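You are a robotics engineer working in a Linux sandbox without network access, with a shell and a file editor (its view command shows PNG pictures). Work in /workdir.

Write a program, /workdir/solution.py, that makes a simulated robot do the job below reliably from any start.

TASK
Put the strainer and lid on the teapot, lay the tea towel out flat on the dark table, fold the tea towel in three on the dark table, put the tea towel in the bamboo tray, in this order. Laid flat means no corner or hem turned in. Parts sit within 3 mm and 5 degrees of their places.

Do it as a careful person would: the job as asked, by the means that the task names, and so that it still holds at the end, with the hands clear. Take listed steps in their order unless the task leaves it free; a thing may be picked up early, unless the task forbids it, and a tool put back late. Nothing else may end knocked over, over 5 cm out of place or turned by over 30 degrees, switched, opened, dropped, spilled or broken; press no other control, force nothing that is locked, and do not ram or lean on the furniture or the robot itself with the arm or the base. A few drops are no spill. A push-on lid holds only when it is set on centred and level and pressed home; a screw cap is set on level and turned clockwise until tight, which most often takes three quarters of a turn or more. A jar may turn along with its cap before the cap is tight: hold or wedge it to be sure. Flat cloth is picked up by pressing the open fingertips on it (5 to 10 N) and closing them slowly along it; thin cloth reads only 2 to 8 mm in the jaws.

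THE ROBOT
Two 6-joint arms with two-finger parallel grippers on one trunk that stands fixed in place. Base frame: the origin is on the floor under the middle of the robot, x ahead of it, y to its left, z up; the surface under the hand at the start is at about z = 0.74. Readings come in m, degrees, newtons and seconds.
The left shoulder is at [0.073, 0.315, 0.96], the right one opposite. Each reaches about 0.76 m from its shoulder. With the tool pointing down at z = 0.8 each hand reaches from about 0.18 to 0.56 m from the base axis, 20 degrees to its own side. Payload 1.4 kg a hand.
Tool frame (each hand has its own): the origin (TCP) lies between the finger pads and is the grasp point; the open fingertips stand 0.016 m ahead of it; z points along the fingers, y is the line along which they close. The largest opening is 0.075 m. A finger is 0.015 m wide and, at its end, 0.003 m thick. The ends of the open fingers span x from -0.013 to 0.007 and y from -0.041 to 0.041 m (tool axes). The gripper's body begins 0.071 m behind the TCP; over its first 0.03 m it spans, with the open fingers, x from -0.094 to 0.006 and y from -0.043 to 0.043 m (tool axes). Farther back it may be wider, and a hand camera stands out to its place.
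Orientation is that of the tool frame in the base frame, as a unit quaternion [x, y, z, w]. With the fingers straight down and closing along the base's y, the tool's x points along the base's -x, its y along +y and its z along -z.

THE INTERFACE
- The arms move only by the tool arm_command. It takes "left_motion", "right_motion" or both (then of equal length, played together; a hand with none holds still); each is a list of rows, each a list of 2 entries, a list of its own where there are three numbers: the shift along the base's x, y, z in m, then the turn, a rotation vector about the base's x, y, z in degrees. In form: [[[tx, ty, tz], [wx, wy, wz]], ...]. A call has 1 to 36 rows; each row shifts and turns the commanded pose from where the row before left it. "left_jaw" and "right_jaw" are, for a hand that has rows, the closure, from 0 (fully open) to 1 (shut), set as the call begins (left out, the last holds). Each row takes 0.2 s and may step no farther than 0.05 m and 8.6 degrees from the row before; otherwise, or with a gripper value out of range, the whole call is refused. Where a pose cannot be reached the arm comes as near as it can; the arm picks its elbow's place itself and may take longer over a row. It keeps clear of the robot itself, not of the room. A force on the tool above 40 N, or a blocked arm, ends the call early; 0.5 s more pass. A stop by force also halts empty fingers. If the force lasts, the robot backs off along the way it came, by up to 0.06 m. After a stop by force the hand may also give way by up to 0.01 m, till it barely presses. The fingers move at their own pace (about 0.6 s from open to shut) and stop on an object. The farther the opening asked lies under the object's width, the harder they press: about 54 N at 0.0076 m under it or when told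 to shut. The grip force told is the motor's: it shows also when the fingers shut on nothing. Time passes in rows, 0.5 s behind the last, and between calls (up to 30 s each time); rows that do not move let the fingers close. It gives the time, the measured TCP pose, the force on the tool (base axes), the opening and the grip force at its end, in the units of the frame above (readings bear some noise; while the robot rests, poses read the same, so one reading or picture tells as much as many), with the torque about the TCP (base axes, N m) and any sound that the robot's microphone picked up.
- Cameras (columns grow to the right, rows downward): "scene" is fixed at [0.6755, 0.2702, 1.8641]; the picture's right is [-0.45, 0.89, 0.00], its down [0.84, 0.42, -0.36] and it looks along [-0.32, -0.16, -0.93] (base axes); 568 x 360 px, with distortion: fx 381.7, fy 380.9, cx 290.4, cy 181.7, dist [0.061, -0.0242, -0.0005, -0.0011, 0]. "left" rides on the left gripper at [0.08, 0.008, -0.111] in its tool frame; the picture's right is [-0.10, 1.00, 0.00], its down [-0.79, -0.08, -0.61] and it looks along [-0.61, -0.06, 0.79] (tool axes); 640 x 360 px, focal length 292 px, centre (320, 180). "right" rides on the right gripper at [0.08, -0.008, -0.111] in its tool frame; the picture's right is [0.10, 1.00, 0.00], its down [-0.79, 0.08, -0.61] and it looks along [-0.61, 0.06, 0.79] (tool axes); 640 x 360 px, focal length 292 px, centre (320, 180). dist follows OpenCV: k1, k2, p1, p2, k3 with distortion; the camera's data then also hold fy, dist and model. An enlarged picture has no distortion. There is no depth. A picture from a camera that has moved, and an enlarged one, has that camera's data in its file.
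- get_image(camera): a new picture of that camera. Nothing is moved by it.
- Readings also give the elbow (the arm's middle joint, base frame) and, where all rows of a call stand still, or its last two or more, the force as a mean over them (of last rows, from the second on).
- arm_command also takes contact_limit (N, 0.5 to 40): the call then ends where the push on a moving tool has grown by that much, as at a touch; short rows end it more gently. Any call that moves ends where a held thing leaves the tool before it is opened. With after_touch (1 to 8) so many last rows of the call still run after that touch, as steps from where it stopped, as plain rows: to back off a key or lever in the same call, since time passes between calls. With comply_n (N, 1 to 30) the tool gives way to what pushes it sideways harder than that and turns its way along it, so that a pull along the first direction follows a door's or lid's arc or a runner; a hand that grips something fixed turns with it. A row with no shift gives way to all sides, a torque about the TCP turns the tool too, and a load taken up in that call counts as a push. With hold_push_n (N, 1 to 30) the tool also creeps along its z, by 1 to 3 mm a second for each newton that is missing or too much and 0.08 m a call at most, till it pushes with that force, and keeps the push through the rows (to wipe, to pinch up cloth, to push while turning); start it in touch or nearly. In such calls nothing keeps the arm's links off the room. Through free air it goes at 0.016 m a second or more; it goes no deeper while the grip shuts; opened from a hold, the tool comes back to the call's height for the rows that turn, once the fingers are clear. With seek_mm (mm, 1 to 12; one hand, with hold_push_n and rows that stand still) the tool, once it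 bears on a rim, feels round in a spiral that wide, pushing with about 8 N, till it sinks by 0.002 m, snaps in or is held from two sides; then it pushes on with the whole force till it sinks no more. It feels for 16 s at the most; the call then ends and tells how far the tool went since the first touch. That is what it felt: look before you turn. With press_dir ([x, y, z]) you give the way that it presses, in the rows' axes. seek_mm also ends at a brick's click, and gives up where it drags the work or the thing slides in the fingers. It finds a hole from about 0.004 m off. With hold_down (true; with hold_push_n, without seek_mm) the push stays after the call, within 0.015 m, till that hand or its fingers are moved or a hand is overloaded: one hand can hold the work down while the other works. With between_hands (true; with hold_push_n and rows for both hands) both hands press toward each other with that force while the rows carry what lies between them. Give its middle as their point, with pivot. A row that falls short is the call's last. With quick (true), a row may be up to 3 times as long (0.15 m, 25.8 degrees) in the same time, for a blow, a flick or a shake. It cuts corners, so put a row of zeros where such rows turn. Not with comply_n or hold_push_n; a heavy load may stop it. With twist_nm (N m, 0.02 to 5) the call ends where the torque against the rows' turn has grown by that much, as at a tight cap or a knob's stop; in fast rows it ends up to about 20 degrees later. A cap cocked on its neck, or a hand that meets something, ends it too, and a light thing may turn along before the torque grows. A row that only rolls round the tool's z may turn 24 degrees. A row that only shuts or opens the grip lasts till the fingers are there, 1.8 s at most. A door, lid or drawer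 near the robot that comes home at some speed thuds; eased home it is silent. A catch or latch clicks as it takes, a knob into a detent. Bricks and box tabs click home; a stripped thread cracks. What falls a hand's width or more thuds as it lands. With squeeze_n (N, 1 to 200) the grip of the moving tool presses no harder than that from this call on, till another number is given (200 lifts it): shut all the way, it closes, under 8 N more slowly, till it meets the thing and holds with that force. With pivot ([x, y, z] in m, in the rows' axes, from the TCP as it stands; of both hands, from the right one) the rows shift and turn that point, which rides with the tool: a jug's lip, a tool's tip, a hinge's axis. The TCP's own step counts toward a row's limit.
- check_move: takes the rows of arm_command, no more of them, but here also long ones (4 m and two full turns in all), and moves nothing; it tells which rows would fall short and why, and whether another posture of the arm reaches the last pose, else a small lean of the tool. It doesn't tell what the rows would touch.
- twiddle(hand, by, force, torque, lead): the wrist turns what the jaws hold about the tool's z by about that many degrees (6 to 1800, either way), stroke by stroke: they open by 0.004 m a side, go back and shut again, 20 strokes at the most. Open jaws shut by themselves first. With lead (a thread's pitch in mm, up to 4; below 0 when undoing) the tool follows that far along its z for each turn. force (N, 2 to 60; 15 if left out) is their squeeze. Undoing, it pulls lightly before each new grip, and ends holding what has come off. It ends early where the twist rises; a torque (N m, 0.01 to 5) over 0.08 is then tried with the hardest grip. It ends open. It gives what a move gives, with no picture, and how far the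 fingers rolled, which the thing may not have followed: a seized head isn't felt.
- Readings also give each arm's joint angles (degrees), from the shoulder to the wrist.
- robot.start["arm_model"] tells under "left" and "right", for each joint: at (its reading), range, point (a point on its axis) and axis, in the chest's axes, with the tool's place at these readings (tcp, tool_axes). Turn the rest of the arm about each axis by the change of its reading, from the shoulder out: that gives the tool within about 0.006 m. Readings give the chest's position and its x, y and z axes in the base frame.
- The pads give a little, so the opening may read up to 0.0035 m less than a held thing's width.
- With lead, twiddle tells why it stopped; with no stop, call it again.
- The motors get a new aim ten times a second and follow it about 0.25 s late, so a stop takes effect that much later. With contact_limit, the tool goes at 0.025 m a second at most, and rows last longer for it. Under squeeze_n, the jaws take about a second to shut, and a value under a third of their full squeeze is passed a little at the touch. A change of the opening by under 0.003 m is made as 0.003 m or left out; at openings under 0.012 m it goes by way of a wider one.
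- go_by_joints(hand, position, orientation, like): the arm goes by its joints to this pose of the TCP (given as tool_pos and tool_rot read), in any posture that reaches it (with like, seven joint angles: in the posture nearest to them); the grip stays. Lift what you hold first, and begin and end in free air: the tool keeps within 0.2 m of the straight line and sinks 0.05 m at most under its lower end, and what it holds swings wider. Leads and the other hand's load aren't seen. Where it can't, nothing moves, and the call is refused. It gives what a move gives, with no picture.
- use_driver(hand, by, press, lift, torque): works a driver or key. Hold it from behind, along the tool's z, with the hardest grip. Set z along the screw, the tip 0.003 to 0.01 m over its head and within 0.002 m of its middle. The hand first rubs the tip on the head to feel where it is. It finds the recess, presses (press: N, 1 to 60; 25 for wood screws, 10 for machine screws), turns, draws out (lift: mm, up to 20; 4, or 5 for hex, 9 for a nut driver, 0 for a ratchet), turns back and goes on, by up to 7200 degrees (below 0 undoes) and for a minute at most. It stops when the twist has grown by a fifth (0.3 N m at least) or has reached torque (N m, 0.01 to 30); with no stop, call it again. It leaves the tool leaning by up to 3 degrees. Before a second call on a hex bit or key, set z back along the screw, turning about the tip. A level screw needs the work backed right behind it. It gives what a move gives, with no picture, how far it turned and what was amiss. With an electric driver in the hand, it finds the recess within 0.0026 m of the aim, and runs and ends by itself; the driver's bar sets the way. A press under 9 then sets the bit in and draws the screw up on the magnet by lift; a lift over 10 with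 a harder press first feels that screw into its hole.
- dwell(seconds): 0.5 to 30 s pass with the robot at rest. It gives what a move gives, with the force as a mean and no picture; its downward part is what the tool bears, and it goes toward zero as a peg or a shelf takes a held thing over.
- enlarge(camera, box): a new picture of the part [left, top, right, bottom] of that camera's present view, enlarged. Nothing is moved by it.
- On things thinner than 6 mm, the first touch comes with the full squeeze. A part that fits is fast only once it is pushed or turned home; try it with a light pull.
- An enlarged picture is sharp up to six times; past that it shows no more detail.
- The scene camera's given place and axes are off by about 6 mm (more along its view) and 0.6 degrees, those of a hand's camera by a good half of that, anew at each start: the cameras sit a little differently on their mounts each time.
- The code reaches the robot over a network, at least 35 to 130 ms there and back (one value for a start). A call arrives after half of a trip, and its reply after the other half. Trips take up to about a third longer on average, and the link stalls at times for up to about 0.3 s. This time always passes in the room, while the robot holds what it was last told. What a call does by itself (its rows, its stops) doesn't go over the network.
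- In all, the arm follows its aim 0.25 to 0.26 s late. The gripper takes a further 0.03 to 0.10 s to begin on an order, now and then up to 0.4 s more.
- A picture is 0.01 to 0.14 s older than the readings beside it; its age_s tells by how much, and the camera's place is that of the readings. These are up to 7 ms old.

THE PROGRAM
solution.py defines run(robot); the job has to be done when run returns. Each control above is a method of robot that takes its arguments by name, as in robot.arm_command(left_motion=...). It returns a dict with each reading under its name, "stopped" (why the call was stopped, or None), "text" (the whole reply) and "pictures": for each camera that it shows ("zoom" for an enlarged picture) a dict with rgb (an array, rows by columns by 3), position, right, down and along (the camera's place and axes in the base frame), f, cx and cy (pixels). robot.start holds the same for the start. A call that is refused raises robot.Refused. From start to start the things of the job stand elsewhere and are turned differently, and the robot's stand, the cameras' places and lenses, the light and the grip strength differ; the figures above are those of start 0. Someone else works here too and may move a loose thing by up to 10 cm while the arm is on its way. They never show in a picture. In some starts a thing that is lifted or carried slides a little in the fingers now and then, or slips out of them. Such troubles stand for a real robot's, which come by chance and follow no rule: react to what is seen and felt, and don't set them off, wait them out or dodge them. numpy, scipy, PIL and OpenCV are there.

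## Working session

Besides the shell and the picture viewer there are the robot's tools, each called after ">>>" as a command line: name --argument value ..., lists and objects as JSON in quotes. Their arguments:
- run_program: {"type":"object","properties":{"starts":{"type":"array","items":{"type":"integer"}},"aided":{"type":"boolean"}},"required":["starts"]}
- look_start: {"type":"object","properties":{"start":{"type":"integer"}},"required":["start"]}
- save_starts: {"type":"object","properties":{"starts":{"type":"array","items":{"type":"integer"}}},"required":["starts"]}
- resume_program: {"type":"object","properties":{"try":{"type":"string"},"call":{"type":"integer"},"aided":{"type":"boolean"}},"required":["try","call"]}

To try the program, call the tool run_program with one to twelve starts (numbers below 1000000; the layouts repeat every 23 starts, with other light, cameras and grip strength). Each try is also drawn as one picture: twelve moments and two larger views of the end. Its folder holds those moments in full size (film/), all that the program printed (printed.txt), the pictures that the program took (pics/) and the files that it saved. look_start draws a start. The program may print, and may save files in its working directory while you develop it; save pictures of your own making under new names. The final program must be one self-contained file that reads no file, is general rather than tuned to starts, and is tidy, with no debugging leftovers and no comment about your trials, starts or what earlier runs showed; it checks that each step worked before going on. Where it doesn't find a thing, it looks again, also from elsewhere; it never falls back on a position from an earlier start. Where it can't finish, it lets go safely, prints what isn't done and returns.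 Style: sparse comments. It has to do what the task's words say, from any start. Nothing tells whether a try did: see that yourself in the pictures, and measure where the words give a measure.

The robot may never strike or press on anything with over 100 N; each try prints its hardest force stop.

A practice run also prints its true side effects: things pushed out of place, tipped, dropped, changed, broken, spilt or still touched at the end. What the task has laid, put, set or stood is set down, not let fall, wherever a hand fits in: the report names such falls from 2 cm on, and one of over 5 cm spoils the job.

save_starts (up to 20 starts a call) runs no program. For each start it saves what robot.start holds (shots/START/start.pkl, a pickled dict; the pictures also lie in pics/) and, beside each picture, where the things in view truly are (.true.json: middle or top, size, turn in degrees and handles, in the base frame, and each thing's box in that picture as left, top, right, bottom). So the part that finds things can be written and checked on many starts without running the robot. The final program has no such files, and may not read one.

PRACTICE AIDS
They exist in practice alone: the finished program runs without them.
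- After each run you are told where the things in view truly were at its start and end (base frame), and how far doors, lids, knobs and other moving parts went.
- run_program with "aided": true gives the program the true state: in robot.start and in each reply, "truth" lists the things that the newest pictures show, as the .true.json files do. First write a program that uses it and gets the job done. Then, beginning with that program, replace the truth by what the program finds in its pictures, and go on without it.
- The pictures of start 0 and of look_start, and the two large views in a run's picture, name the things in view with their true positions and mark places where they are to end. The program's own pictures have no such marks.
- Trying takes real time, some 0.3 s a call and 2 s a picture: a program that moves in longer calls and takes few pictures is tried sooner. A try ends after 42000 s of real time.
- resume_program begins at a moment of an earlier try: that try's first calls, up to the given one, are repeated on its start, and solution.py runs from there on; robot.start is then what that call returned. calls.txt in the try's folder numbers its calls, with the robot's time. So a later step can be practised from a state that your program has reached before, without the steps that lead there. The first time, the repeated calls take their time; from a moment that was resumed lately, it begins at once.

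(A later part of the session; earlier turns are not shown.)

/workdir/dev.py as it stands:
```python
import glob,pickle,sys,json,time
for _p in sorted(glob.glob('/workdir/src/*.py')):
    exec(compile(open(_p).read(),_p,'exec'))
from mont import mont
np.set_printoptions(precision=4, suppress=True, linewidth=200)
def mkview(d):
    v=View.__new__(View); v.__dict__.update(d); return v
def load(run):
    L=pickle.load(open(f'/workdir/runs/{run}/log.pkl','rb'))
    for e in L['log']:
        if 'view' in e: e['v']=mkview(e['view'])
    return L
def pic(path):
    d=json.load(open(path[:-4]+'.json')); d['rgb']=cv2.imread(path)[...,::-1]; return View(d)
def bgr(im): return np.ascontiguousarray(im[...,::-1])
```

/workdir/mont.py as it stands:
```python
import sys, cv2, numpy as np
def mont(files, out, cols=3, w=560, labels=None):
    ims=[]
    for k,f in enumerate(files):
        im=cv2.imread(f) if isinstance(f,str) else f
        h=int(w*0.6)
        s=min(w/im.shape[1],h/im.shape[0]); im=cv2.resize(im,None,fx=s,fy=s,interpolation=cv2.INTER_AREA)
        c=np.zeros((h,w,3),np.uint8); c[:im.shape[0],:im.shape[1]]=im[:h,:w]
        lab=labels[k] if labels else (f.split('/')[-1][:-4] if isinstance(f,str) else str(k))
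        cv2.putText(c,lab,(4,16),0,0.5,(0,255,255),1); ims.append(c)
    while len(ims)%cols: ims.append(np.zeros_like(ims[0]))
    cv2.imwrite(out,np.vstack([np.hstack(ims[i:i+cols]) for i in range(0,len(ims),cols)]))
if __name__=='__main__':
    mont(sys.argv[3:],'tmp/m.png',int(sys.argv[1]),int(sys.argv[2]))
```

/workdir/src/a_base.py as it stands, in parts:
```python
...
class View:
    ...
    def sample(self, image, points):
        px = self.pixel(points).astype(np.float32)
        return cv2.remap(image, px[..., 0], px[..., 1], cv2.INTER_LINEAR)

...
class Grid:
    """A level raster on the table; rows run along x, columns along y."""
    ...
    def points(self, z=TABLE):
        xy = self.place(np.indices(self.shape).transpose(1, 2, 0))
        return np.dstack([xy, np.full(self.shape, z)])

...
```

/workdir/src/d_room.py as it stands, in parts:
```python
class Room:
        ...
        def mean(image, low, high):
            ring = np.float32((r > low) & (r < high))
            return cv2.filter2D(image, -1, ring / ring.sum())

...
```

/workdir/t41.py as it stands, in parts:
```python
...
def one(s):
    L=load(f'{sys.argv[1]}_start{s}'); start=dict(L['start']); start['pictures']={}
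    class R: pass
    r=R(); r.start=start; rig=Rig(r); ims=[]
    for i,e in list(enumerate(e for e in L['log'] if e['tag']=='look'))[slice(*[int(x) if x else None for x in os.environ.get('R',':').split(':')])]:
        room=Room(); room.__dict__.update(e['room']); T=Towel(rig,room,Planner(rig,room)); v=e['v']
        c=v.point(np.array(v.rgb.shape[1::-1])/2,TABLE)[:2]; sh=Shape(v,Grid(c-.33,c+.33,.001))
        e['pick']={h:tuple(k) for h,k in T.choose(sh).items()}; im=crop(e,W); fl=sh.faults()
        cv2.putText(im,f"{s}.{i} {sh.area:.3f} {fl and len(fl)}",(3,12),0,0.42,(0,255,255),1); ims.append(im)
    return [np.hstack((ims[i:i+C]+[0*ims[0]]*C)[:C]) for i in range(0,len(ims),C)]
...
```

View /workdir/tmp/m.png

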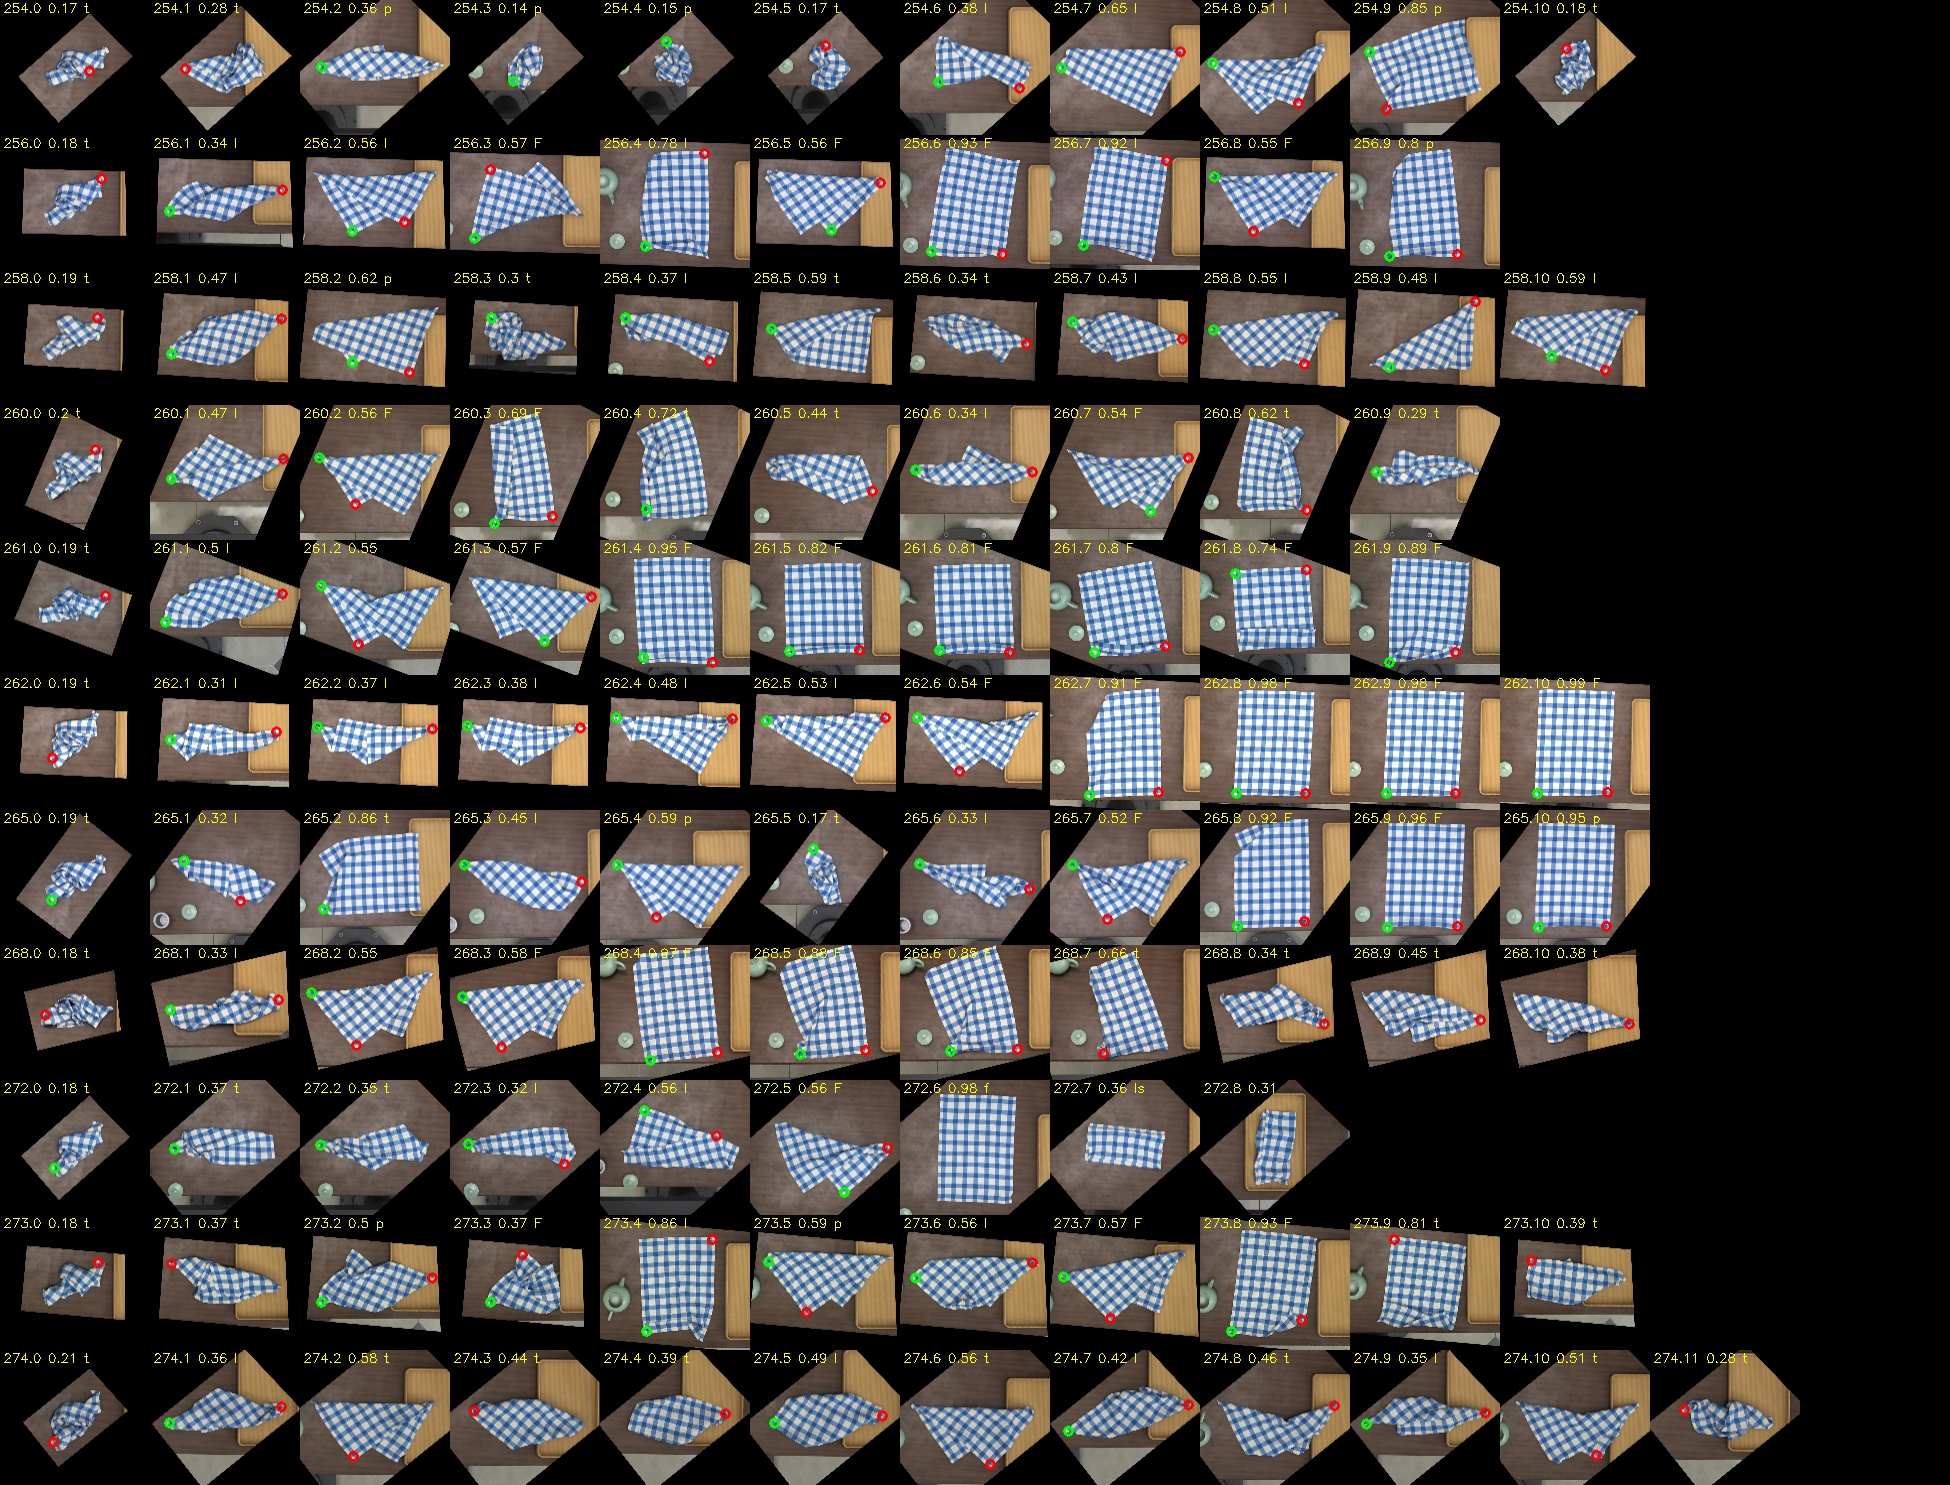

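```bash
cd /workdir && cat t46.py; echo -----; cat t47.py; echo -----; cat t40.py; echo -----; cat t34.py; cat ed.py
```

```text
from dev import *
rows=[]
fs=sorted(glob.glob('shots/*/pics/000_scene.png'))+sorted(glob.glob('runs/0[12][089]_start*/pics/000_scene.png'))
for f in fs:
    s=int(f.split('/')[1].split('start')[-1]); T={t['name']:t for t in json.load(open(f'shots/{s%23}/pics/000_scene.true.json'))['things']}
    v=pic(f); c=Colours(v.rgb)
    if 'bamboo tray' not in T: continue
    tr=np.array(T['bamboo tray']['centre']); 
    P=Grid(tr[:2]-[.12,.06],tr[:2]+[.12,.06],.004).points(); Q=Grid([.33,-.45],[.73,.45],.004).points()
    g=lambda im,P,q=50:np.percentile(v.sample(im,P),q)
    wood=v.sample(c.wood.astype(np.float32),Q)>.99
    tw,tl=np.median(v.sample(c.warm,Q)[wood]),np.median(v.sample(c.leafy,Q)[wood])
    rows.append([s,tw,tl,wood.mean(),g(c.warm,P),g(c.leafy,P),g(c.light,P)-np.median(v.sample(c.light,Q)[wood])])
R=np.array(rows); print(len(R))
for n,x in (('tw',R[:,1]),('tl',R[:,2]),('wood',R[:,3]),('trayw',R[:,4]),('trayl',R[:,5]),('dw',R[:,4]-R[:,1]),('dl',R[:,5]-R[:,2]),('dlight',R[:,6])): print(n,np.percentile(x,[0,3,10,50,90,97,100]).round(3))
print(R[R[:,0]==253])
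-----
from dev import *
import os
rows=[];H=[]
fs=sorted(glob.glob('shots/*/pics/000_scene.png'))+sorted(glob.glob('runs/0[12][089]_start*/pics/000_scene.png'))
Q=Grid([.3,-.6],[.75,.6],.004).points()
for f in fs:
    s=int(f.split('/')[1].split('start')[-1]); v=pic(f)
    lg=np.log(v.sample(blur(v.rgb,.7),Q)+1).reshape(-1,3); w=lg[:,0]-lg[:,2]; l=lg[:,1]-(lg[:,0]+lg[:,2])/2
    y=lg[:,1]-lg[:,2]; k=y>np.percentile(y,94)
    T={t['name']:t for t in json.load(open(f'shots/{s%23}/pics/000_scene.true.json'))['things']}
    if 'tea towel' not in T: continue
    c=np.array(T['tea towel']['centre'])[:2]; near=(norm(Q[...,:2]-c)<.07).ravel(); wh=near&(lg[:,0]>np.percentile(lg[near,0],93))
    rows.append([s,np.median(w),np.median(l),np.median(w[k]),np.median(l[k]),np.median(w[wh]),np.median(l[wh])])
    if 'runs' in f:
        for h in HANDS:
            ps=sorted(glob.glob(os.path.dirname(f)+f'/*_{h}.png'))[1:4]
            a=[];b=[]
            for p in ps:
                c=Colours(pic(p).rgb); inner=np.zeros(c.light.shape,bool); inner[205:235,212:228]=inner[205:235,412:428]=True
                wood=(c.leafy<.05)&(c.warm>0.03)&(c.light>3.2); wood[170:]=False
                a.append([np.median(c.warm[inner]),np.median(c.leafy[inner]),np.median(c.warm[wood]),np.median(c.leafy[wood]),c.wood[wood].mean()])
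            H.append([s,*np.median(a,0)])
R=np.array(rows); H=np.array(H)
print('std',R.std(0)[1:].round(3),'mean',R.mean(0)[1:].round(3)); print('warm: tab-white',(R[:,1]-R[:,5]).std().round(3),'tray-white',(R[:,3]-R[:,5]).std().round(3),'leafy',(R[:,2]-R[:,6]).std().round(3),(R[:,4]-R[:,6]).std().round(3)); print(R[R[:,0]==253])
print('hand',H.mean(0)[1:].round(3),H.std(0)[1:].round(3),H.min(0)[1:].round(2),H.max(0)[1:].round(2),(H[:,3]-H[:,1]).std().round(3))
-----
# lay_flat kinematics on all layouts
from t12 import *
import io,contextlib
for n in range(23):
    st=pickle.load(open(f'shots/{n}/start.pkl','rb')); start.update(st); start['stopped']=None; start['text']=''
    f=Fake(); f.arms={h:Arm(start['arm_model'][h],np.array(start['chest position'])) for h in HANDS}
    rig=Rig(f); room=Room(); room.survey(View(start['pictures']['scene'])); room.lift('lid'); room.lift('strainer')
    if room.pot is None or room.tray is None: print(n,'unseen'); continue
    P=Planner(rig,room); T=Towel(rig,room,P); rig.width=lambda h:.002; T.snap=lambda t:log.append((t,[rig.tip(h).round(2) for h in HANDS],rig.rot('left')[:,2].round(1))); log=[]
    W=[]; ac=f.arm_command
    def g(**a):
        P0={h:(np.array(f.st[h+'_tool_pos']),Rotation.from_quat(f.st[h+'_tool_rot']).as_matrix()) for h in HANDS}
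        if 'left_motion' in a and 'right_motion' in a:
            for k in range(len(a['left_motion'])):
                P0={h:(P0[h][0]+a[h+'_motion'][k][0],turn(a[h+'_motion'][k][1])@P0[h][1]) for h in HANDS}
                W.append(norm(np.subtract(*[p+R@f.arms[h].wrist for h,(p,R) in P0.items()])))
        return ac(**a)
    f.arm_command=g
    o=io.StringIO()
    with contextlib.redirect_stdout(o):
        spots,trail=T.flat_plot(.276); was={h:unit([1,-SIDE[h]]) for h in HANDS}
        T.grips=P.grips({h:(spots[h],left_of(was[h])) for h in HANDS})[0]
        P.travel({h:(at(spots[h],TABLE),T.grips[h]) for h in HANDS}); print('MARK'); W.clear()
        T.stretch=lambda:.276
        T.spread_by({h:Corner(spots[h]-.015*was[h],was[h],1,True) for h in HANDS})
    L=o.getvalue().split('MARK')[1].strip().splitlines()
    print(n,'near %.3f'%room.near,'spots',spots['left'].round(3),spots['right'].round(3),round(bearing(trail)),'far',log[0][1][0],log[0][2],'end',log[1][2],'rows',[l.split()[1] for l in L[::2]],'margins',[float(l.split()[-1]) for l in L[:6]],'wrists %.2f'%min(W))
-----
# dry run of the whole program with faked fits and logged towel views
from t12 import *
import os
src=open('solution.py').read().replace("with open('log.txt','a') as f: _b.print(*a,**k,file=f)","_b.print(*a,**k)").replace("'log.pkl'","'tmp/log.pkl'").replace("'moves.txt'","'tmp/moves.txt'")
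g={}; exec(compile(src,'solution.py','exec'),g)
st=pickle.load(open(f'shots/{sys.argv[1]}/start.pkl','rb')); start.update(st); start['stopped']=None; start['text']=''; start.pop('truth',0)
class F2(Fake):
    def arm_command(s,**a):
        import io,contextlib
        o=io.StringIO()
        with contextlib.redirect_stdout(o): r=Fake.arm_command(s,**a)
        for l in o.getvalue().splitlines():
            if float(l.split()[-1])<2: print('   !!',l)
        for h in HANDS:
            if h+'_jaw' in a: r[h+'_gripper_width']=max(.075*(1-a[h+'_jaw']),.008); r[h+'_gripper_force']=0
        r['t']=r['t']+.2*len(a.get('left_motion') or a['right_motion'])+.6
        return r
f=F2(); f.arms={h:Arm(start['arm_model'][h],np.array(start['chest position'])) for h in HANDS}
g['Rig'].learn=lambda *a,**k:None
def ff(s,v,m,a=UP,**k):
    if s in(g['POT'],g['FLANGE'],g['BELLY'],g['LID'],g['STRAINER']): return g['Fit'](1,m,a)
g['Round'].find=ff
g['Teapot'].holds=lambda s,p:True; g['Rig'].width=lambda s,h:.008 if np.random.rand()<.8 or sys._getframe(1).f_code.co_name!='pinch' else 0
if len(sys.argv)>2: g['Teapot'].place=lambda s,p:s.room.lift(p.name)
pic_=g['Rig'].picture
def pc(rig,c,b=None):
    l=dict(rig.latest); v=pic_(rig,c,b); rig.latest=l; return v
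g['Rig'].picture=pc
seq=[('010_start9',i) for i in (0,2,4,6,8,11)]+[('011_start9',i) for i in (17,24)]+[('015_start9',1),('015_start9',9),('015_start9',15),('016_start9',6),('016_start9',13)]
if len(sys.argv)>2:
    seq=[('011_start9',24),('015_start9',1),('016_start9',6),('016_start9',13),('016_start9',13)]
    g['Shape'].faults=lambda s:[] if s.area>.12 else None; g['Towel'].lies_ready=lambda T,s:True; g['Towel'].folded=lambda T,s:s.area<.045; g['Towel'].stowed=lambda T,s:len(seq)<2
def look(T):
    r,i=seq.pop(0); v=load(r)['log'][i]['v']; t=time.time(); s=g['Shape'](v,Grid([.15,-.65],[.85,.35],.001)); fl=s.faults()
    print('LOOK',r,i,round(s.area,3),np.round(s.box()[2:],3),fl and len(fl),T.folded(s),T.stowed(s),'cpu',round(time.process_time())); g['_LOG'].append(dict(tag='look')); return s
g['Towel'].look=look
g['run'](f)
def sub(path,*pairs):
    s=open(path).read()
    for a,b in pairs:
        assert s.count(a)==1,(path,a,s.count(a)); s=s.replace(a,b)
    open(path,'w').write(s)
```

```bash
cd /workdir && cat t45.py; echo; grep -n "" runs/020_start273/moves.txt | sed -n '95,135p' | cut -c1-260
```

```text
# every lay_flat: before, hung, low, after
from dev import *
from sheet import crop
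import glob,sys,re
run=sys.argv[1]; want=sys.argv[2:]; rows=[]; W=230
for d in sorted(glob.glob(f'runs/{run}_start*')):
    L=load(d[5:])['log']; idx=[i for i,e in enumerate(L) if e['tag']=='look']
    shut={}; i=-1
    for l in open(d+'/log.txt'):
        m=re.match(r'LOOK (\d+) ',l)
        if m: i=int(m[1])
        m=re.search(r"SHUT (\w) .*w=(-?[\d.]+) \((\d), (?:np.str_\()?'(\w)'",l)
        if m: shut.setdefault(i,{})[m[1]]=m[4]+m[2]
    for n,(a,b) in enumerate(zip(idx,idx[1:])):
        if 'lay_flat' not in L[a].get('did',''): continue
        tc=np.array(L[a]['truth']['own_corners'])[:,:2]; ks=[int(norm(tc-c[0]).argmin()) for c in L[a]['pick'].values()]
        t=L[b]['truth']; oc=np.array(t['own_corners'])
        print(d[-3:],n,shut.get(n),ks,L[a]['truth']['lies_open'],'->',t['lies_open'],'x',oc[:,0].round(2),'near',round(L[b]['room']['near'],3),'top',t['top_z'])
        if f'{d[-3:]}.{n}' in want:
            ims=[crop(L[a],W)]+[cv2.resize(bgr(e['v'].rgb),(330,int(W*.9))) for e in L[a:b] if e['tag'] in('~hung','~low')]+[crop(L[b],W)]
            cv2.putText(ims[0],f'{d[-3:]}.{n} {shut.get(n)}',(3,12),0,.42,(0,255,255),1); rows.append(np.hstack(ims[:1]+ims[2:]))
if rows:
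    rows+=[0*rows[0]]*(len(rows)%2); cv2.imwrite('tmp/m.png',np.vstack([np.hstack(rows[i:i+2]) for i in range(0,len(rows),2)]))

95:154 t=257 n=5 | l tip=[ 0.485 -0.063  0.74 ] lag=[-11.  12. -35.] z=[ 0.1 -0.4 -0.9] F=[-8.  5.  5.] w=37.1/0 | r tip=[ 0.325 -0.242  0.738] lag=[-12.  -2. -11.] z=[ 0.3 -0.  -0.9] F=[0. 0. 1.] w=37.4/0  !!right hand out of reach, approached as far as the a
96:155 t=259 n=2 | l tip=[ 0.481 -0.063  0.739] lag=[4. 0. 0.] z=[ 0.  -0.4 -0.9] F=[-3.  2.  3.] w=1.9/57 | r tip=[ 0.324 -0.243  0.737] lag=[1. 1. 1.] z=[ 0.3 -0.  -0.9] F=[1. 1. 0.] w=0.0/40 
97:157 t=260 n=1 | r tip=[ 0.323 -0.243  0.739] lag=[ 2.  1. 13.] z=[ 0.3 -0.  -0.9] F=[ 0.  0. -2.] w=0.0/40  !!right hand out of reach, approached as far as the arm can: row 1 (row 1: the arm would meet the robot's body; short by 0.011 m and 0.0 degrees)
98:158 t=261 n=1 | r tip=[ 0.339 -0.241  0.761] lag=[-1. -0.  1.] z=[ 0.3 -0.  -0.9] F=[-1.  1. -0.] w=38.1/0 
99:159 t=262 n=4 | r tip=[ 0.332 -0.243  0.735] lag=[-7. -1. -9.] z=[ 0.3 -0.  -0.9] F=[-0. -1.  0.] w=34.9/0 STOP stopped in row 4 (right hand): the force on the tool passed its limit at 40 N (the readings are from after the stop); the commanded pose is now t
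100:160 t=264 n=2 | r tip=[ 0.331 -0.242  0.735] lag=[ 0. -1.  0.] z=[ 0.3 -0.  -0.9] F=[ 0. -0. -0.] w=1.6/57 
101:162 t=267 n=10 | l tip=[ 0.357 -0.105  1.157] lag=[ 4. -0.  2.] z=[ 0.4 -0.8 -0.5] F=[ 4. -2.  2.] w=1.9/57 | r tip=[ 0.36  -0.312  1.161] lag=[ 1. -4. -1.] z=[ 0.7  0.2 -0.6] F=[1. 0. 4.] w=1.6/57 
102:163 t=268 n=1 | l tip=[ 0.357 -0.087  1.157] lag=[ 0. -0. -0.] z=[ 0.4 -0.8 -0.5] F=[ 2. -4.  5.] w=1.9/57 | r tip=[ 0.36 -0.33  1.16] lag=[0. 0. 1.] z=[ 0.7  0.2 -0.6] F=[-1.  3. -4.] w=1.6/57 
103:164 t=269 n=1 | l tip=[ 0.356 -0.075  1.156] lag=[1. 7. 0.] z=[ 0.4 -0.8 -0.5] F=[ 6. -8.  6.] w=1.9/57 | r tip=[ 0.358 -0.342  1.159] lag=[ 2. -6.  2.] z=[ 0.7  0.2 -0.6] F=[-2.  5. -5.] w=1.6/57 
104:165 t=270 n=1 | l tip=[ 0.353 -0.068  1.159] lag=[ 3. 18. -3.] z=[ 0.4 -0.8 -0.5] F=[  6. -10.   7.] w=1.9/57 | r tip=[ 0.355 -0.343  1.159] lag=[  5. -21.   2.] z=[ 0.7  0.3 -0.6] F=[1. 7. 2.] w=1.6/57 
105:166 t=270 n=1 | l tip=[ 0.355 -0.077  1.163] lag=[ 2.  9. -6.] z=[ 0.4 -0.8 -0.5] F=[-0. -1. -1.] w=1.9/57 | r tip=[ 0.359 -0.342  1.159] lag=[ 1. -6.  2.] z=[ 0.7  0.2 -0.6] F=[ 2. -2.  5.] w=1.6/57 
106:167 t=274 n=11 | l tip=[ 0.677 -0.079  1.159] lag=[4. 1. 4.] z=[ 0.8 -0.6 -0. ] F=[-8.  5. -3.] w=1.6/57 | r tip=[ 0.678 -0.345  1.167] lag=[ 3.  2. -1.] z=[ 0.9  0.3 -0.2] F=[-11.   2.  -6.] w=1.6/57 
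107:169 t=278 n=16 | l tip=[ 0.269 -0.077  0.783] lag=[-8. -1.  0.] z=[ 0.1 -0.2 -1. ] F=[-4.  8.  1.] w=1.6/57 | r tip=[ 0.264 -0.346  0.788] lag=[-2.  3. -3.] z=[ 0.1  0.3 -1. ] F=[-1.  1.  2.] w=1.6/57 
108:171 t=279 n=1 | l tip=[ 0.266 -0.07   0.781] lag=[-5. -7.  2.] z=[ 0.1 -0.1 -1. ] F=[ 0. -1.  0.] w=52.2/0 | r tip=[ 0.262 -0.349  0.786] lag=[-1.  6. -1.] z=[ 0.1  0.3 -1. ] F=[-1.  1.  0.] w=52.2/0 
109:172 t=280 n=2 | l tip=[ 0.264 -0.07   0.824] lag=[ 1. -2.  5.] z=[ 0.1 -0.1 -1. ] F=[-1.  3. -3.] w=52.2/0 | r tip=[ 0.261 -0.349  0.835] lag=[ 0. -0.  1.] z=[ 0.1  0.3 -1. ] F=[-0.  0. -3.] w=52.2/0 
110:173 t=284 n=17 | l tip=[0.193 0.536 0.965] lag=[ 1. -2.  3.] z=[-0.  0. -1.] F=[-3. -9. -4.] w=52.2/0 | r tip=[ 0.198 -0.534  0.969] lag=[-3.  0.  1.] z=[-0.  0. -1.] F=[-1.  1. -2.] w=52.2/0 
111:176 t=289 n=16 | l tip=[ 0.255 -0.076  0.858] lag=[ 4. -2.  0.] z=[ 0.1 -0.1 -1. ] F=[ 1. -1.  1.] w=37.1/0 | r tip=[ 0.302 -0.353  0.861] lag=[ 1.  3. -1.] z=[ 0. -0. -1.] F=[-4. -1.  1.] w=37.4/0 
112:179 t=292 n=3 | l tip=[ 0.262 -0.08   0.765] lag=[-2.  1. -4.] z=[ 0.1 -0.1 -1. ] F=[ 1. -2.  2.] w=37.1/0 | r tip=[ 0.302 -0.349  0.766] lag=[ 0. -1. -4.] z=[-0. -0. -1.] F=[-1. -1.  2.] w=37.4/0 
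113:180 t=293 n=5 | l tip=[ 0.264 -0.079  0.738] lag=[-10.  11. -22.] z=[ 0.1 -0.1 -1. ] F=[ 7. -5. 12.] w=37.1/0 | r tip=[ 0.302 -0.35   0.733] lag=[-3.  2. -4.] z=[ 0. -0. -1.] F=[ 1.  0. 14.] w=37.4/0 
114:181 t=295 n=2 | l tip=[ 0.264 -0.081  0.739] lag=[-10.  13. -22.] z=[ 0.1 -0.2 -1. ] F=[ 6. -4. 11.] w=2.6/57 | r tip=[ 0.298 -0.346  0.733] lag=[ 0. -2. -5.] z=[-0.  0. -1.] F=[ 1.  1. 12.] w=1.6/57 
115:183 t=298 n=11 | l tip=[ 0.361 -0.089  1.155] lag=[0. 2. 3.] z=[ 0.6 -0.5 -0.6] F=[ -5.   7. -10.] w=2.2/58 | r tip=[ 0.359 -0.33   1.149] lag=[ 2. -3. 11.] z=[ 0.7  0.3 -0.7] F=[3. 1. 2.] w=1.6/57 
116:184 t=299 n=1 | l tip=[ 0.362 -0.077  1.152] lag=[-1.  6.  3.] z=[ 0.6 -0.5 -0.6] F=[ 4. -9.  8.] w=2.6/57 | r tip=[ 0.359 -0.344  1.149] lag=[-0. -4. -0.] z=[ 0.7  0.3 -0.6] F=[-0.  2. -3.] w=1.6/56 
117:185 t=300 n=1 | l tip=[ 0.361 -0.071  1.156] lag=[-0. 18.  1.] z=[ 0.6 -0.5 -0.6] F=[  4. -12.   7.] w=2.6/57 | r tip=[ 0.357 -0.348  1.149] lag=[  2. -16.  -1.] z=[ 0.7  0.3 -0.6] F=[-1.  7. -5.] w=1.6/57 
118:186 t=301 n=1 | l tip=[ 0.364 -0.074  1.158] lag=[-3.  6. -2.] z=[ 0.6 -0.5 -0.6] F=[-1.  2. -5.] w=2.6/56 | r tip=[ 0.358 -0.344  1.151] lag=[ 1. -6. -2.] z=[ 0.7  0.3 -0.6] F=[ 1. -0.  2.] w=1.6/57 
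119:187 t=304 n=11 | l tip=[ 0.673 -0.08   1.166] lag=[ 8.  4. -3.] z=[ 0.8 -0.5 -0. ] F=[ 1. -3.  2.] w=2.2/57 | r tip=[ 0.678 -0.346  1.167] lag=[ 3.  1. -2.] z=[ 0.9  0.1 -0.3] F=[-3.  1. -1.] w=1.6/57 
120:189 t=308 n=16 | l tip=[ 0.263 -0.077  0.783] lag=[-3.  2.  0.] z=[-0.  -0.1 -1. ] F=[-4.  6. -1.] w=2.2/57 | r tip=[ 0.265 -0.352  0.786] lag=[-4.  7. -1.] z=[-0.1  0.1 -1. ] F=[ 0. -0.  1.] w=1.6/57 
121:191 t=309 n=1 | l tip=[ 0.259 -0.07   0.781] lag=[ 1. -5.  1.] z=[-0. -0. -1.] F=[-1.  1.  0.] w=52.2/0 | r tip=[ 0.263 -0.354  0.785] lag=[-2.  9. -0.] z=[-0.1  0.1 -1. ] F=[ 1.  0. -1.] w=52.2/0 
122:192 t=310 n=2 | l tip=[ 0.258 -0.069  0.826] lag=[ 1. -2.  4.] z=[-0. -0. -1.] F=[-2.  1. -3.] w=52.2/0 | r tip=[ 0.261 -0.354  0.835] lag=[1. 0. 0.] z=[-0.1  0.1 -1. ] F=[-1.  1. -4.] w=52.2/0 
123:193 t=314 n=17 | l tip=[0.196 0.533 0.966] lag=[-1.  1.  2.] z=[-0.  0. -1.] F=[-3. -5. -2.] w=52.2/0 | r tip=[ 0.194 -0.534  0.972] lag=[ 1.  0. -2.] z=[-0.  0. -1.] F=[2. 0. 2.] w=52.2/0 
124:196 t=319 n=14 | r tip=[ 0.565 -0.128  0.861] lag=[-4. -1. -1.] z=[ 0.3  0.2 -0.9] F=[-15.  -6.  -3.] w=37.1/0 
125:198 t=321 n=3 | r tip=[ 0.561 -0.129  0.767] lag=[ 1. -0. -5.] z=[ 0.3  0.2 -0.9] F=[-0.  0.  2.] w=37.1/0 
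126:199 t=322 n=6 | r tip=[ 0.56  -0.129  0.737] lag=[-16.  -6. -29.] z=[ 0.3  0.2 -0.9] F=[ 2. -0. 16.] w=37.1/0 
127:200 t=328 n=2 | r tip=[ 0.562 -0.126  0.738] lag=[-18.  -9. -29.] z=[ 0.3  0.2 -0.9] F=[-1. -0.  9.] w=0.0/4 
128:202 t=329 n=2 | r tip=[ 0.557 -0.126  0.741] lag=[ 4.  0. 12.] z=[ 0.3  0.2 -0.9] F=[-3. -1. -4.] w=0.0/0 
129:203 t=330 n=2 | r tip=[ 0.551 -0.137  0.759] lag=[2. 1. 3.] z=[ 0.1  0.1 -1. ] F=[-0. -0.  0.] w=38.1/0 
130:204 t=332 n=5 | r tip=[ 0.554 -0.136  0.737] lag=[-15.  -4. -26.] z=[ 0.2  0.1 -1. ] F=[5. 1. 9.] w=37.1/0 
131:205 t=334 n=2 | r tip=[ 0.552 -0.134  0.737] lag=[-13.  -6. -26.] z=[ 0.2  0.1 -1. ] F=[-1. -0.  8.] w=1.6/48 
132:207 t=338 n=15 | r tip=[ 0.467 -0.097  1.186] lag=[2. 2. 4.] z=[ 0.6  0.5 -0.7] F=[8. 2. 6.] w=1.6/49 
133:208 t=339 n=3 | r tip=[ 0.365 -0.073  1.238] lag=[1. 3. 2.] z=[ 0.5  0.6 -0.6] F=[-2. -2. -4.] w=1.6/48 
134:210 t=345 n=18 | r tip=[ 0.367 -0.57   0.748] lag=[-1. -0. -0.] z=[ 0.  -0.2 -1. ] F=[-4.  6.  3.] w=1.6/48 
135:211 t=347 n=1 | r tip=[ 0.368 -0.567  0.748] lag=[-2. -2. -1.] z=[ 0.  -0.1 -1. ] F=[-1.  2.  0.] w=52.5/0 
```

```bash
cd /workdir && python3 t45.py 020 | cut -c1-200; cat > t48.py <<'E'
from dev import *
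import sys
ims=[]
for w in sys.argv[2:]:
    s,n=w.split('.'); L=load(f'{sys.argv[1]}_start{s}')['log']; idx=[i for i,e in enumerate(L) if e['tag']=='look']; a,b=idx[int(n)],idx[int(n)+1]
    row=[]
    for e in [e for e in L[a:b] if e['tag']=='~low']+[L[b]]:
        oc=np.array(L[b]['truth']['own_corners'])[:,:2]; near=oc[np.argsort(oc[:,0])[:2]].mean(0)
        G=Grid(near-[.07,.2],near+[.14,.2],.0009); im=np.ascontiguousarray(bgr(e['v'].sample(e['v'].rgb,G.points(.75)))[::-1,::-1]); cv2.putText(im,w,(3,12),0,.45,(0,255,255),1); row.append(im)
    ims.append(np.hstack(row))
ims+=[0*ims[0]]*(len(ims)%2); cv2.imwrite('tmp/m.png',np.vstack([np.hstack(ims[i:i+2]) for i in range(0,len(ims),2)]))
E
python3 t48.py 020 262.6 262.7 262.8 265.7 265.8 261.3 261.4 272.5 268.3 256.5
```

```text
256 3 {'l': 'B2.2', 'r': 'B2.2'} [1, 0] 0.57 -> 0.78 x [0.22 0.29 0.6  0.64] near 0.188 top 0.769
256 5 {'l': 'B1.6', 'r': 'B1.6'} [2, 3] 0.56 -> 0.93 x [0.61 0.66 0.26 0.24] near 0.188 top 0.769
256 6 {'l': 'B2.4', 'r': 'B6.1'} [2, 3] 0.93 -> 0.92 x [0.6  0.64 0.24 0.2 ] near 0.188 top 0.769
256 8 {'l': 'B2.2', 'r': 'B1.9'} [2, 3] 0.55 -> 0.8 x [0.66 0.53 0.25 0.25] near 0.188 top 0.773
260 2 {'l': 'B1.5', 'r': 'Q1.5'} [0, 1] 0.56 -> 0.69 x [0.31 0.31 0.73 0.67] near 0.28 top 0.775
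260 3 {'l': 'B2.7', 'r': 'T2.3'} [0, 1] 0.69 -> 0.72 x [0.27 0.29 0.7  0.64] near 0.28 top 0.77
260 7 {'l': 'R1.5', 'r': 'B2.3'} [3, 2] 0.54 -> 0.62 x [0.68 0.62 0.32 0.32] near 0.278 top 0.78
261 3 {'l': 'P2.4', 'r': 'B2.0'} [3, 2] 0.57 -> 0.95 x [0.7 0.7 0.3 0.3] near 0.288 top 0.755
261 4 {'l': 'B2.2', 'r': 'P2.0'} [3, 2] 0.95 -> 0.82 x [0.67 0.67 0.33 0.32] near 0.288 top 0.76
261 5 {'l': 'B3.5', 'r': 'D3.3'} [3, 2] 0.82 -> 0.81 x [0.64 0.65 0.3  0.31] near 0.288 top 0.759
261 6 {'l': 'B2.2', 'r': 'T1.5'} [3, 2] 0.81 -> 0.8 x [0.63 0.68 0.35 0.35] near 0.288 top 0.765
261 7 {'l': 'B2.0', 'r': 'B2.0'} [3, 2] 0.8 -> 0.74 x [0.6  0.62 0.38 0.38] near 0.288 top 0.761
261 8 {'l': 'T1.8', 'r': 'B1.8'} [0, 1] 0.74 -> 0.89 x [0.28 0.36 0.68 0.69] near 0.288 top 0.769
262 6 {'l': 'B2.0', 'r': 'B2.0'} [2, 3] 0.54 -> 0.91 x [0.67 0.56 0.24 0.26] near 0.264 top 0.759
262 7 {'l': 'B2.0', 'r': 'Q2.0'} [2, 3] 0.91 -> 0.98 x [0.67 0.67 0.26 0.27] near 0.26 top 0.755
262 8 {'l': 'B1.7', 'r': 'B1.7'} [2, 3] 0.98 -> 0.98 x [0.67 0.67 0.26 0.27] near 0.26 top 0.756
262 9 {'l': 'B1.7', 'r': 'B1.7'} [2, 3] 0.98 -> 0.99 x [0.67 0.67 0.26 0.27] near 0.26 top 0.755
265 7 {'l': 'B2.3', 'r': 'T2.1'} [2, 3] 0.52 -> 0.92 x [0.72 0.66 0.3  0.31] near 0.292 top 0.762
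265 8 {'l': 'B1.9', 'r': 'B2.5'} [2, 3] 0.92 -> 0.96 x [0.71 0.72 0.31 0.31] near 0.292 top 0.755
265 9 {'l': 'B1.7', 'r': 'B2.9'} [2, 3] 0.96 -> 0.95 x [0.72 0.73 0.32 0.32] near 0.286 top 0.755
268 3 {'l': 'B2.8', 'r': 'R1.9'} [2, 3] 0.58 -> 0.97 x [0.67 0.61 0.24 0.26] near 0.242 top 0.76
268 4 {'l': 'B2.5', 'r': 'B2.2'} [2, 3] 0.97 -> 0.88 x [0.68 0.57 0.27 0.27] near 0.242 top 0.773
268 5 {'l': 'B1.9', 'r': 'D2.2'} [2, 3] 0.88 -> 0.85 x [0.67 0.55 0.26 0.26] near 0.242 top 0.78
268 6 {'l': 'B3.4', 'r': 'B1.9'} [2, 3] 0.85 -> 0.66 x [0.64 0.5  0.28 0.28] near 0.242 top 0.771
272 5 {'l': 'B1.9', 'r': 'B1.9'} [2, 3] 0.56 -> 0.98 x [0.66 0.67 0.26 0.26] near 0.184 top 0.748
273 3 {'l': 'B2.2', 'r': 'Q1.9'} [2, 3] 0.37 -> 0.86 x [0.62 0.61 0.28 0.21] near 0.206 top 0.767
273 7 {'l': 'B1.9', 'r': 'D1.6'} [2, 3] 0.57 -> 0.93 x [0.6  0.64 0.24 0.32] near 0.206 top 0.759
273 8 {'l': 'B2.6', 'r': 'B1.6'} [2, 3] 0.93 -> 0.81 x [0.52 0.56 0.23 0.28] near 0.206 top 0.764
```

View /workdir/tmp/m.png

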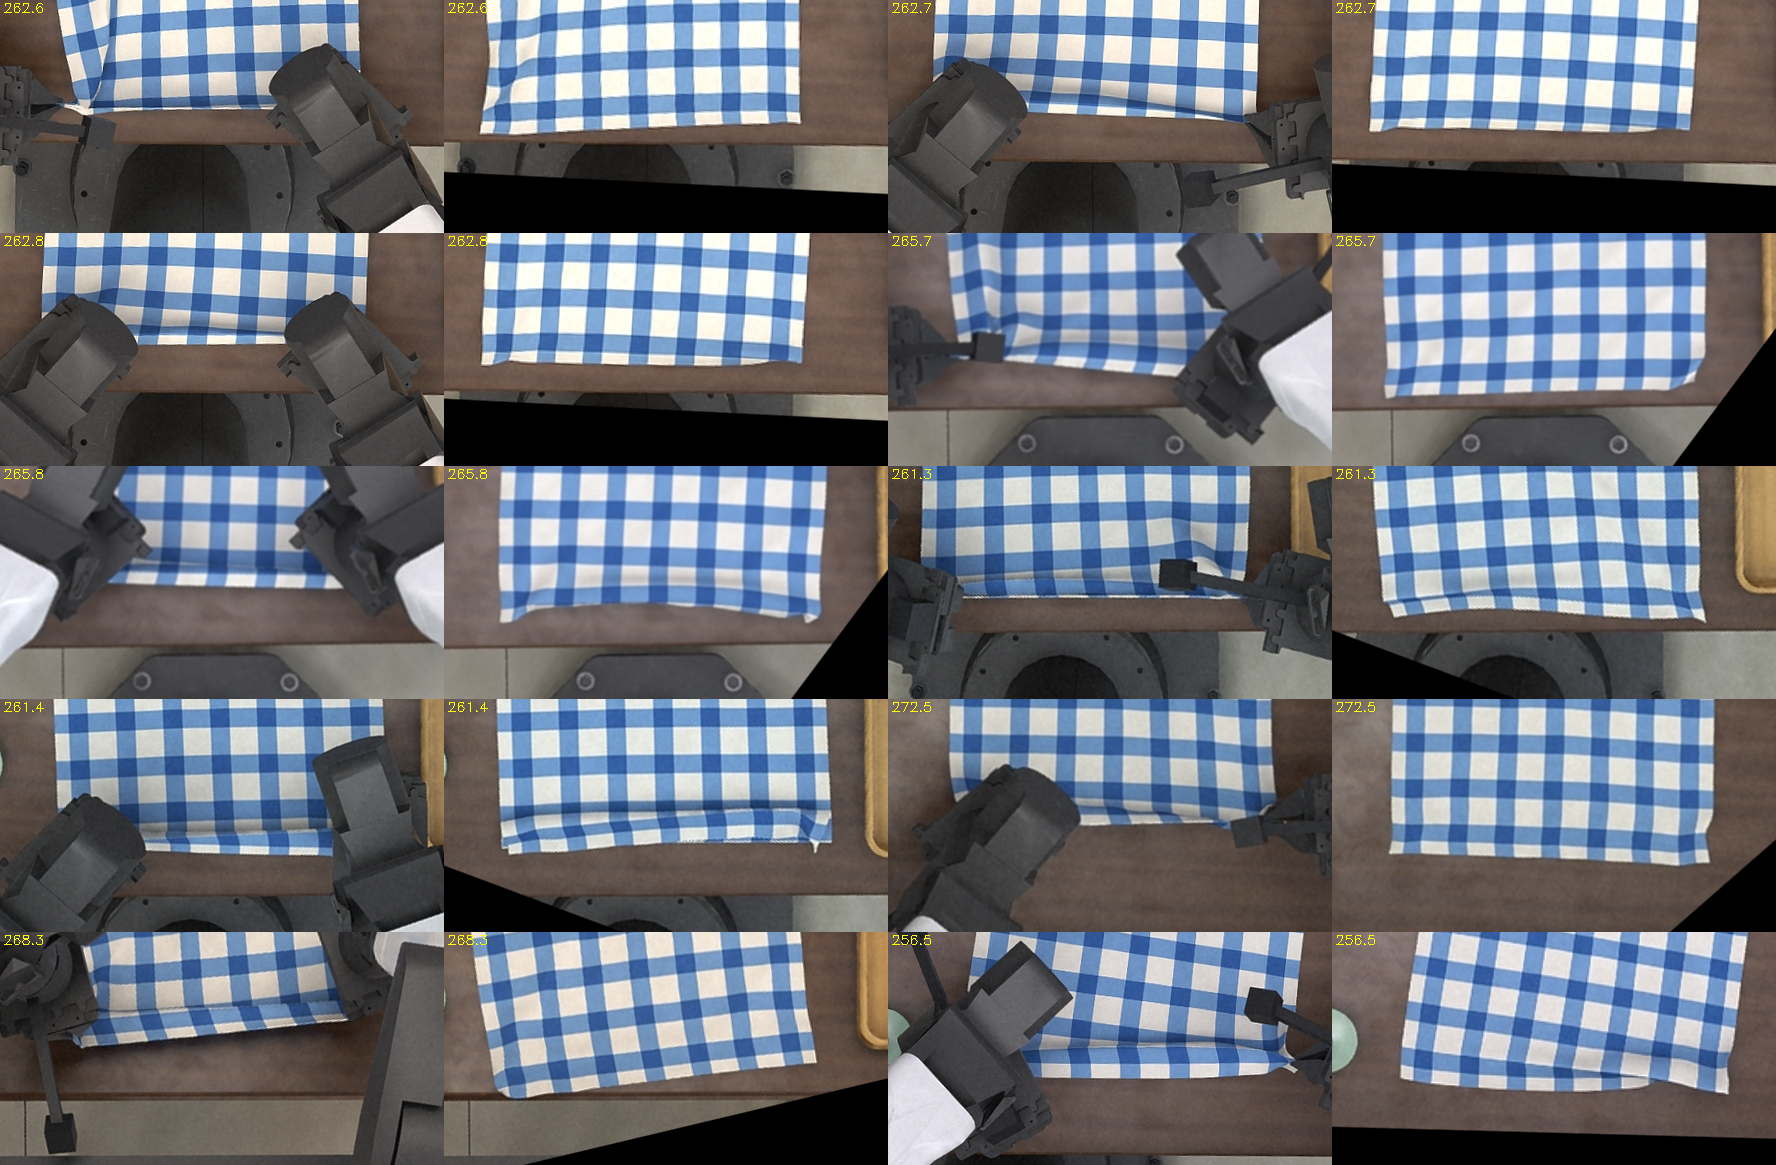

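```bash
cd /workdir && cat > t49.py <<'E'
from dev import *
import sys
ims=[]
for w in sys.argv[2:]:
    s,n=w.split('.'); L=load(f'{sys.argv[1]}_start{s}')['log']; idx=[i for i,e in enumerate(L) if e['tag']=='look']; a,b=idx[int(n)],idx[int(n)+1]
    for e in [e for e in L[a:b] if e['tag']=='~hung']:
        im=bgr(e['v'].rgb).copy(); cv2.putText(im,w,(3,12),0,.45,(0,255,255),1); ims.append(cv2.resize(im,(568,357)))
ims+=[0*ims[0]]*(-len(ims)%3); cv2.imwrite('tmp/m.png',np.vstack([np.hstack(ims[i:i+3]) for i in range(0,len(ims),3)]))
E
python3 t49.py 020 262.6 262.7 265.7 265.8 261.3 272.5 268.3 256.5 256.3
```

```text
(no output)
```

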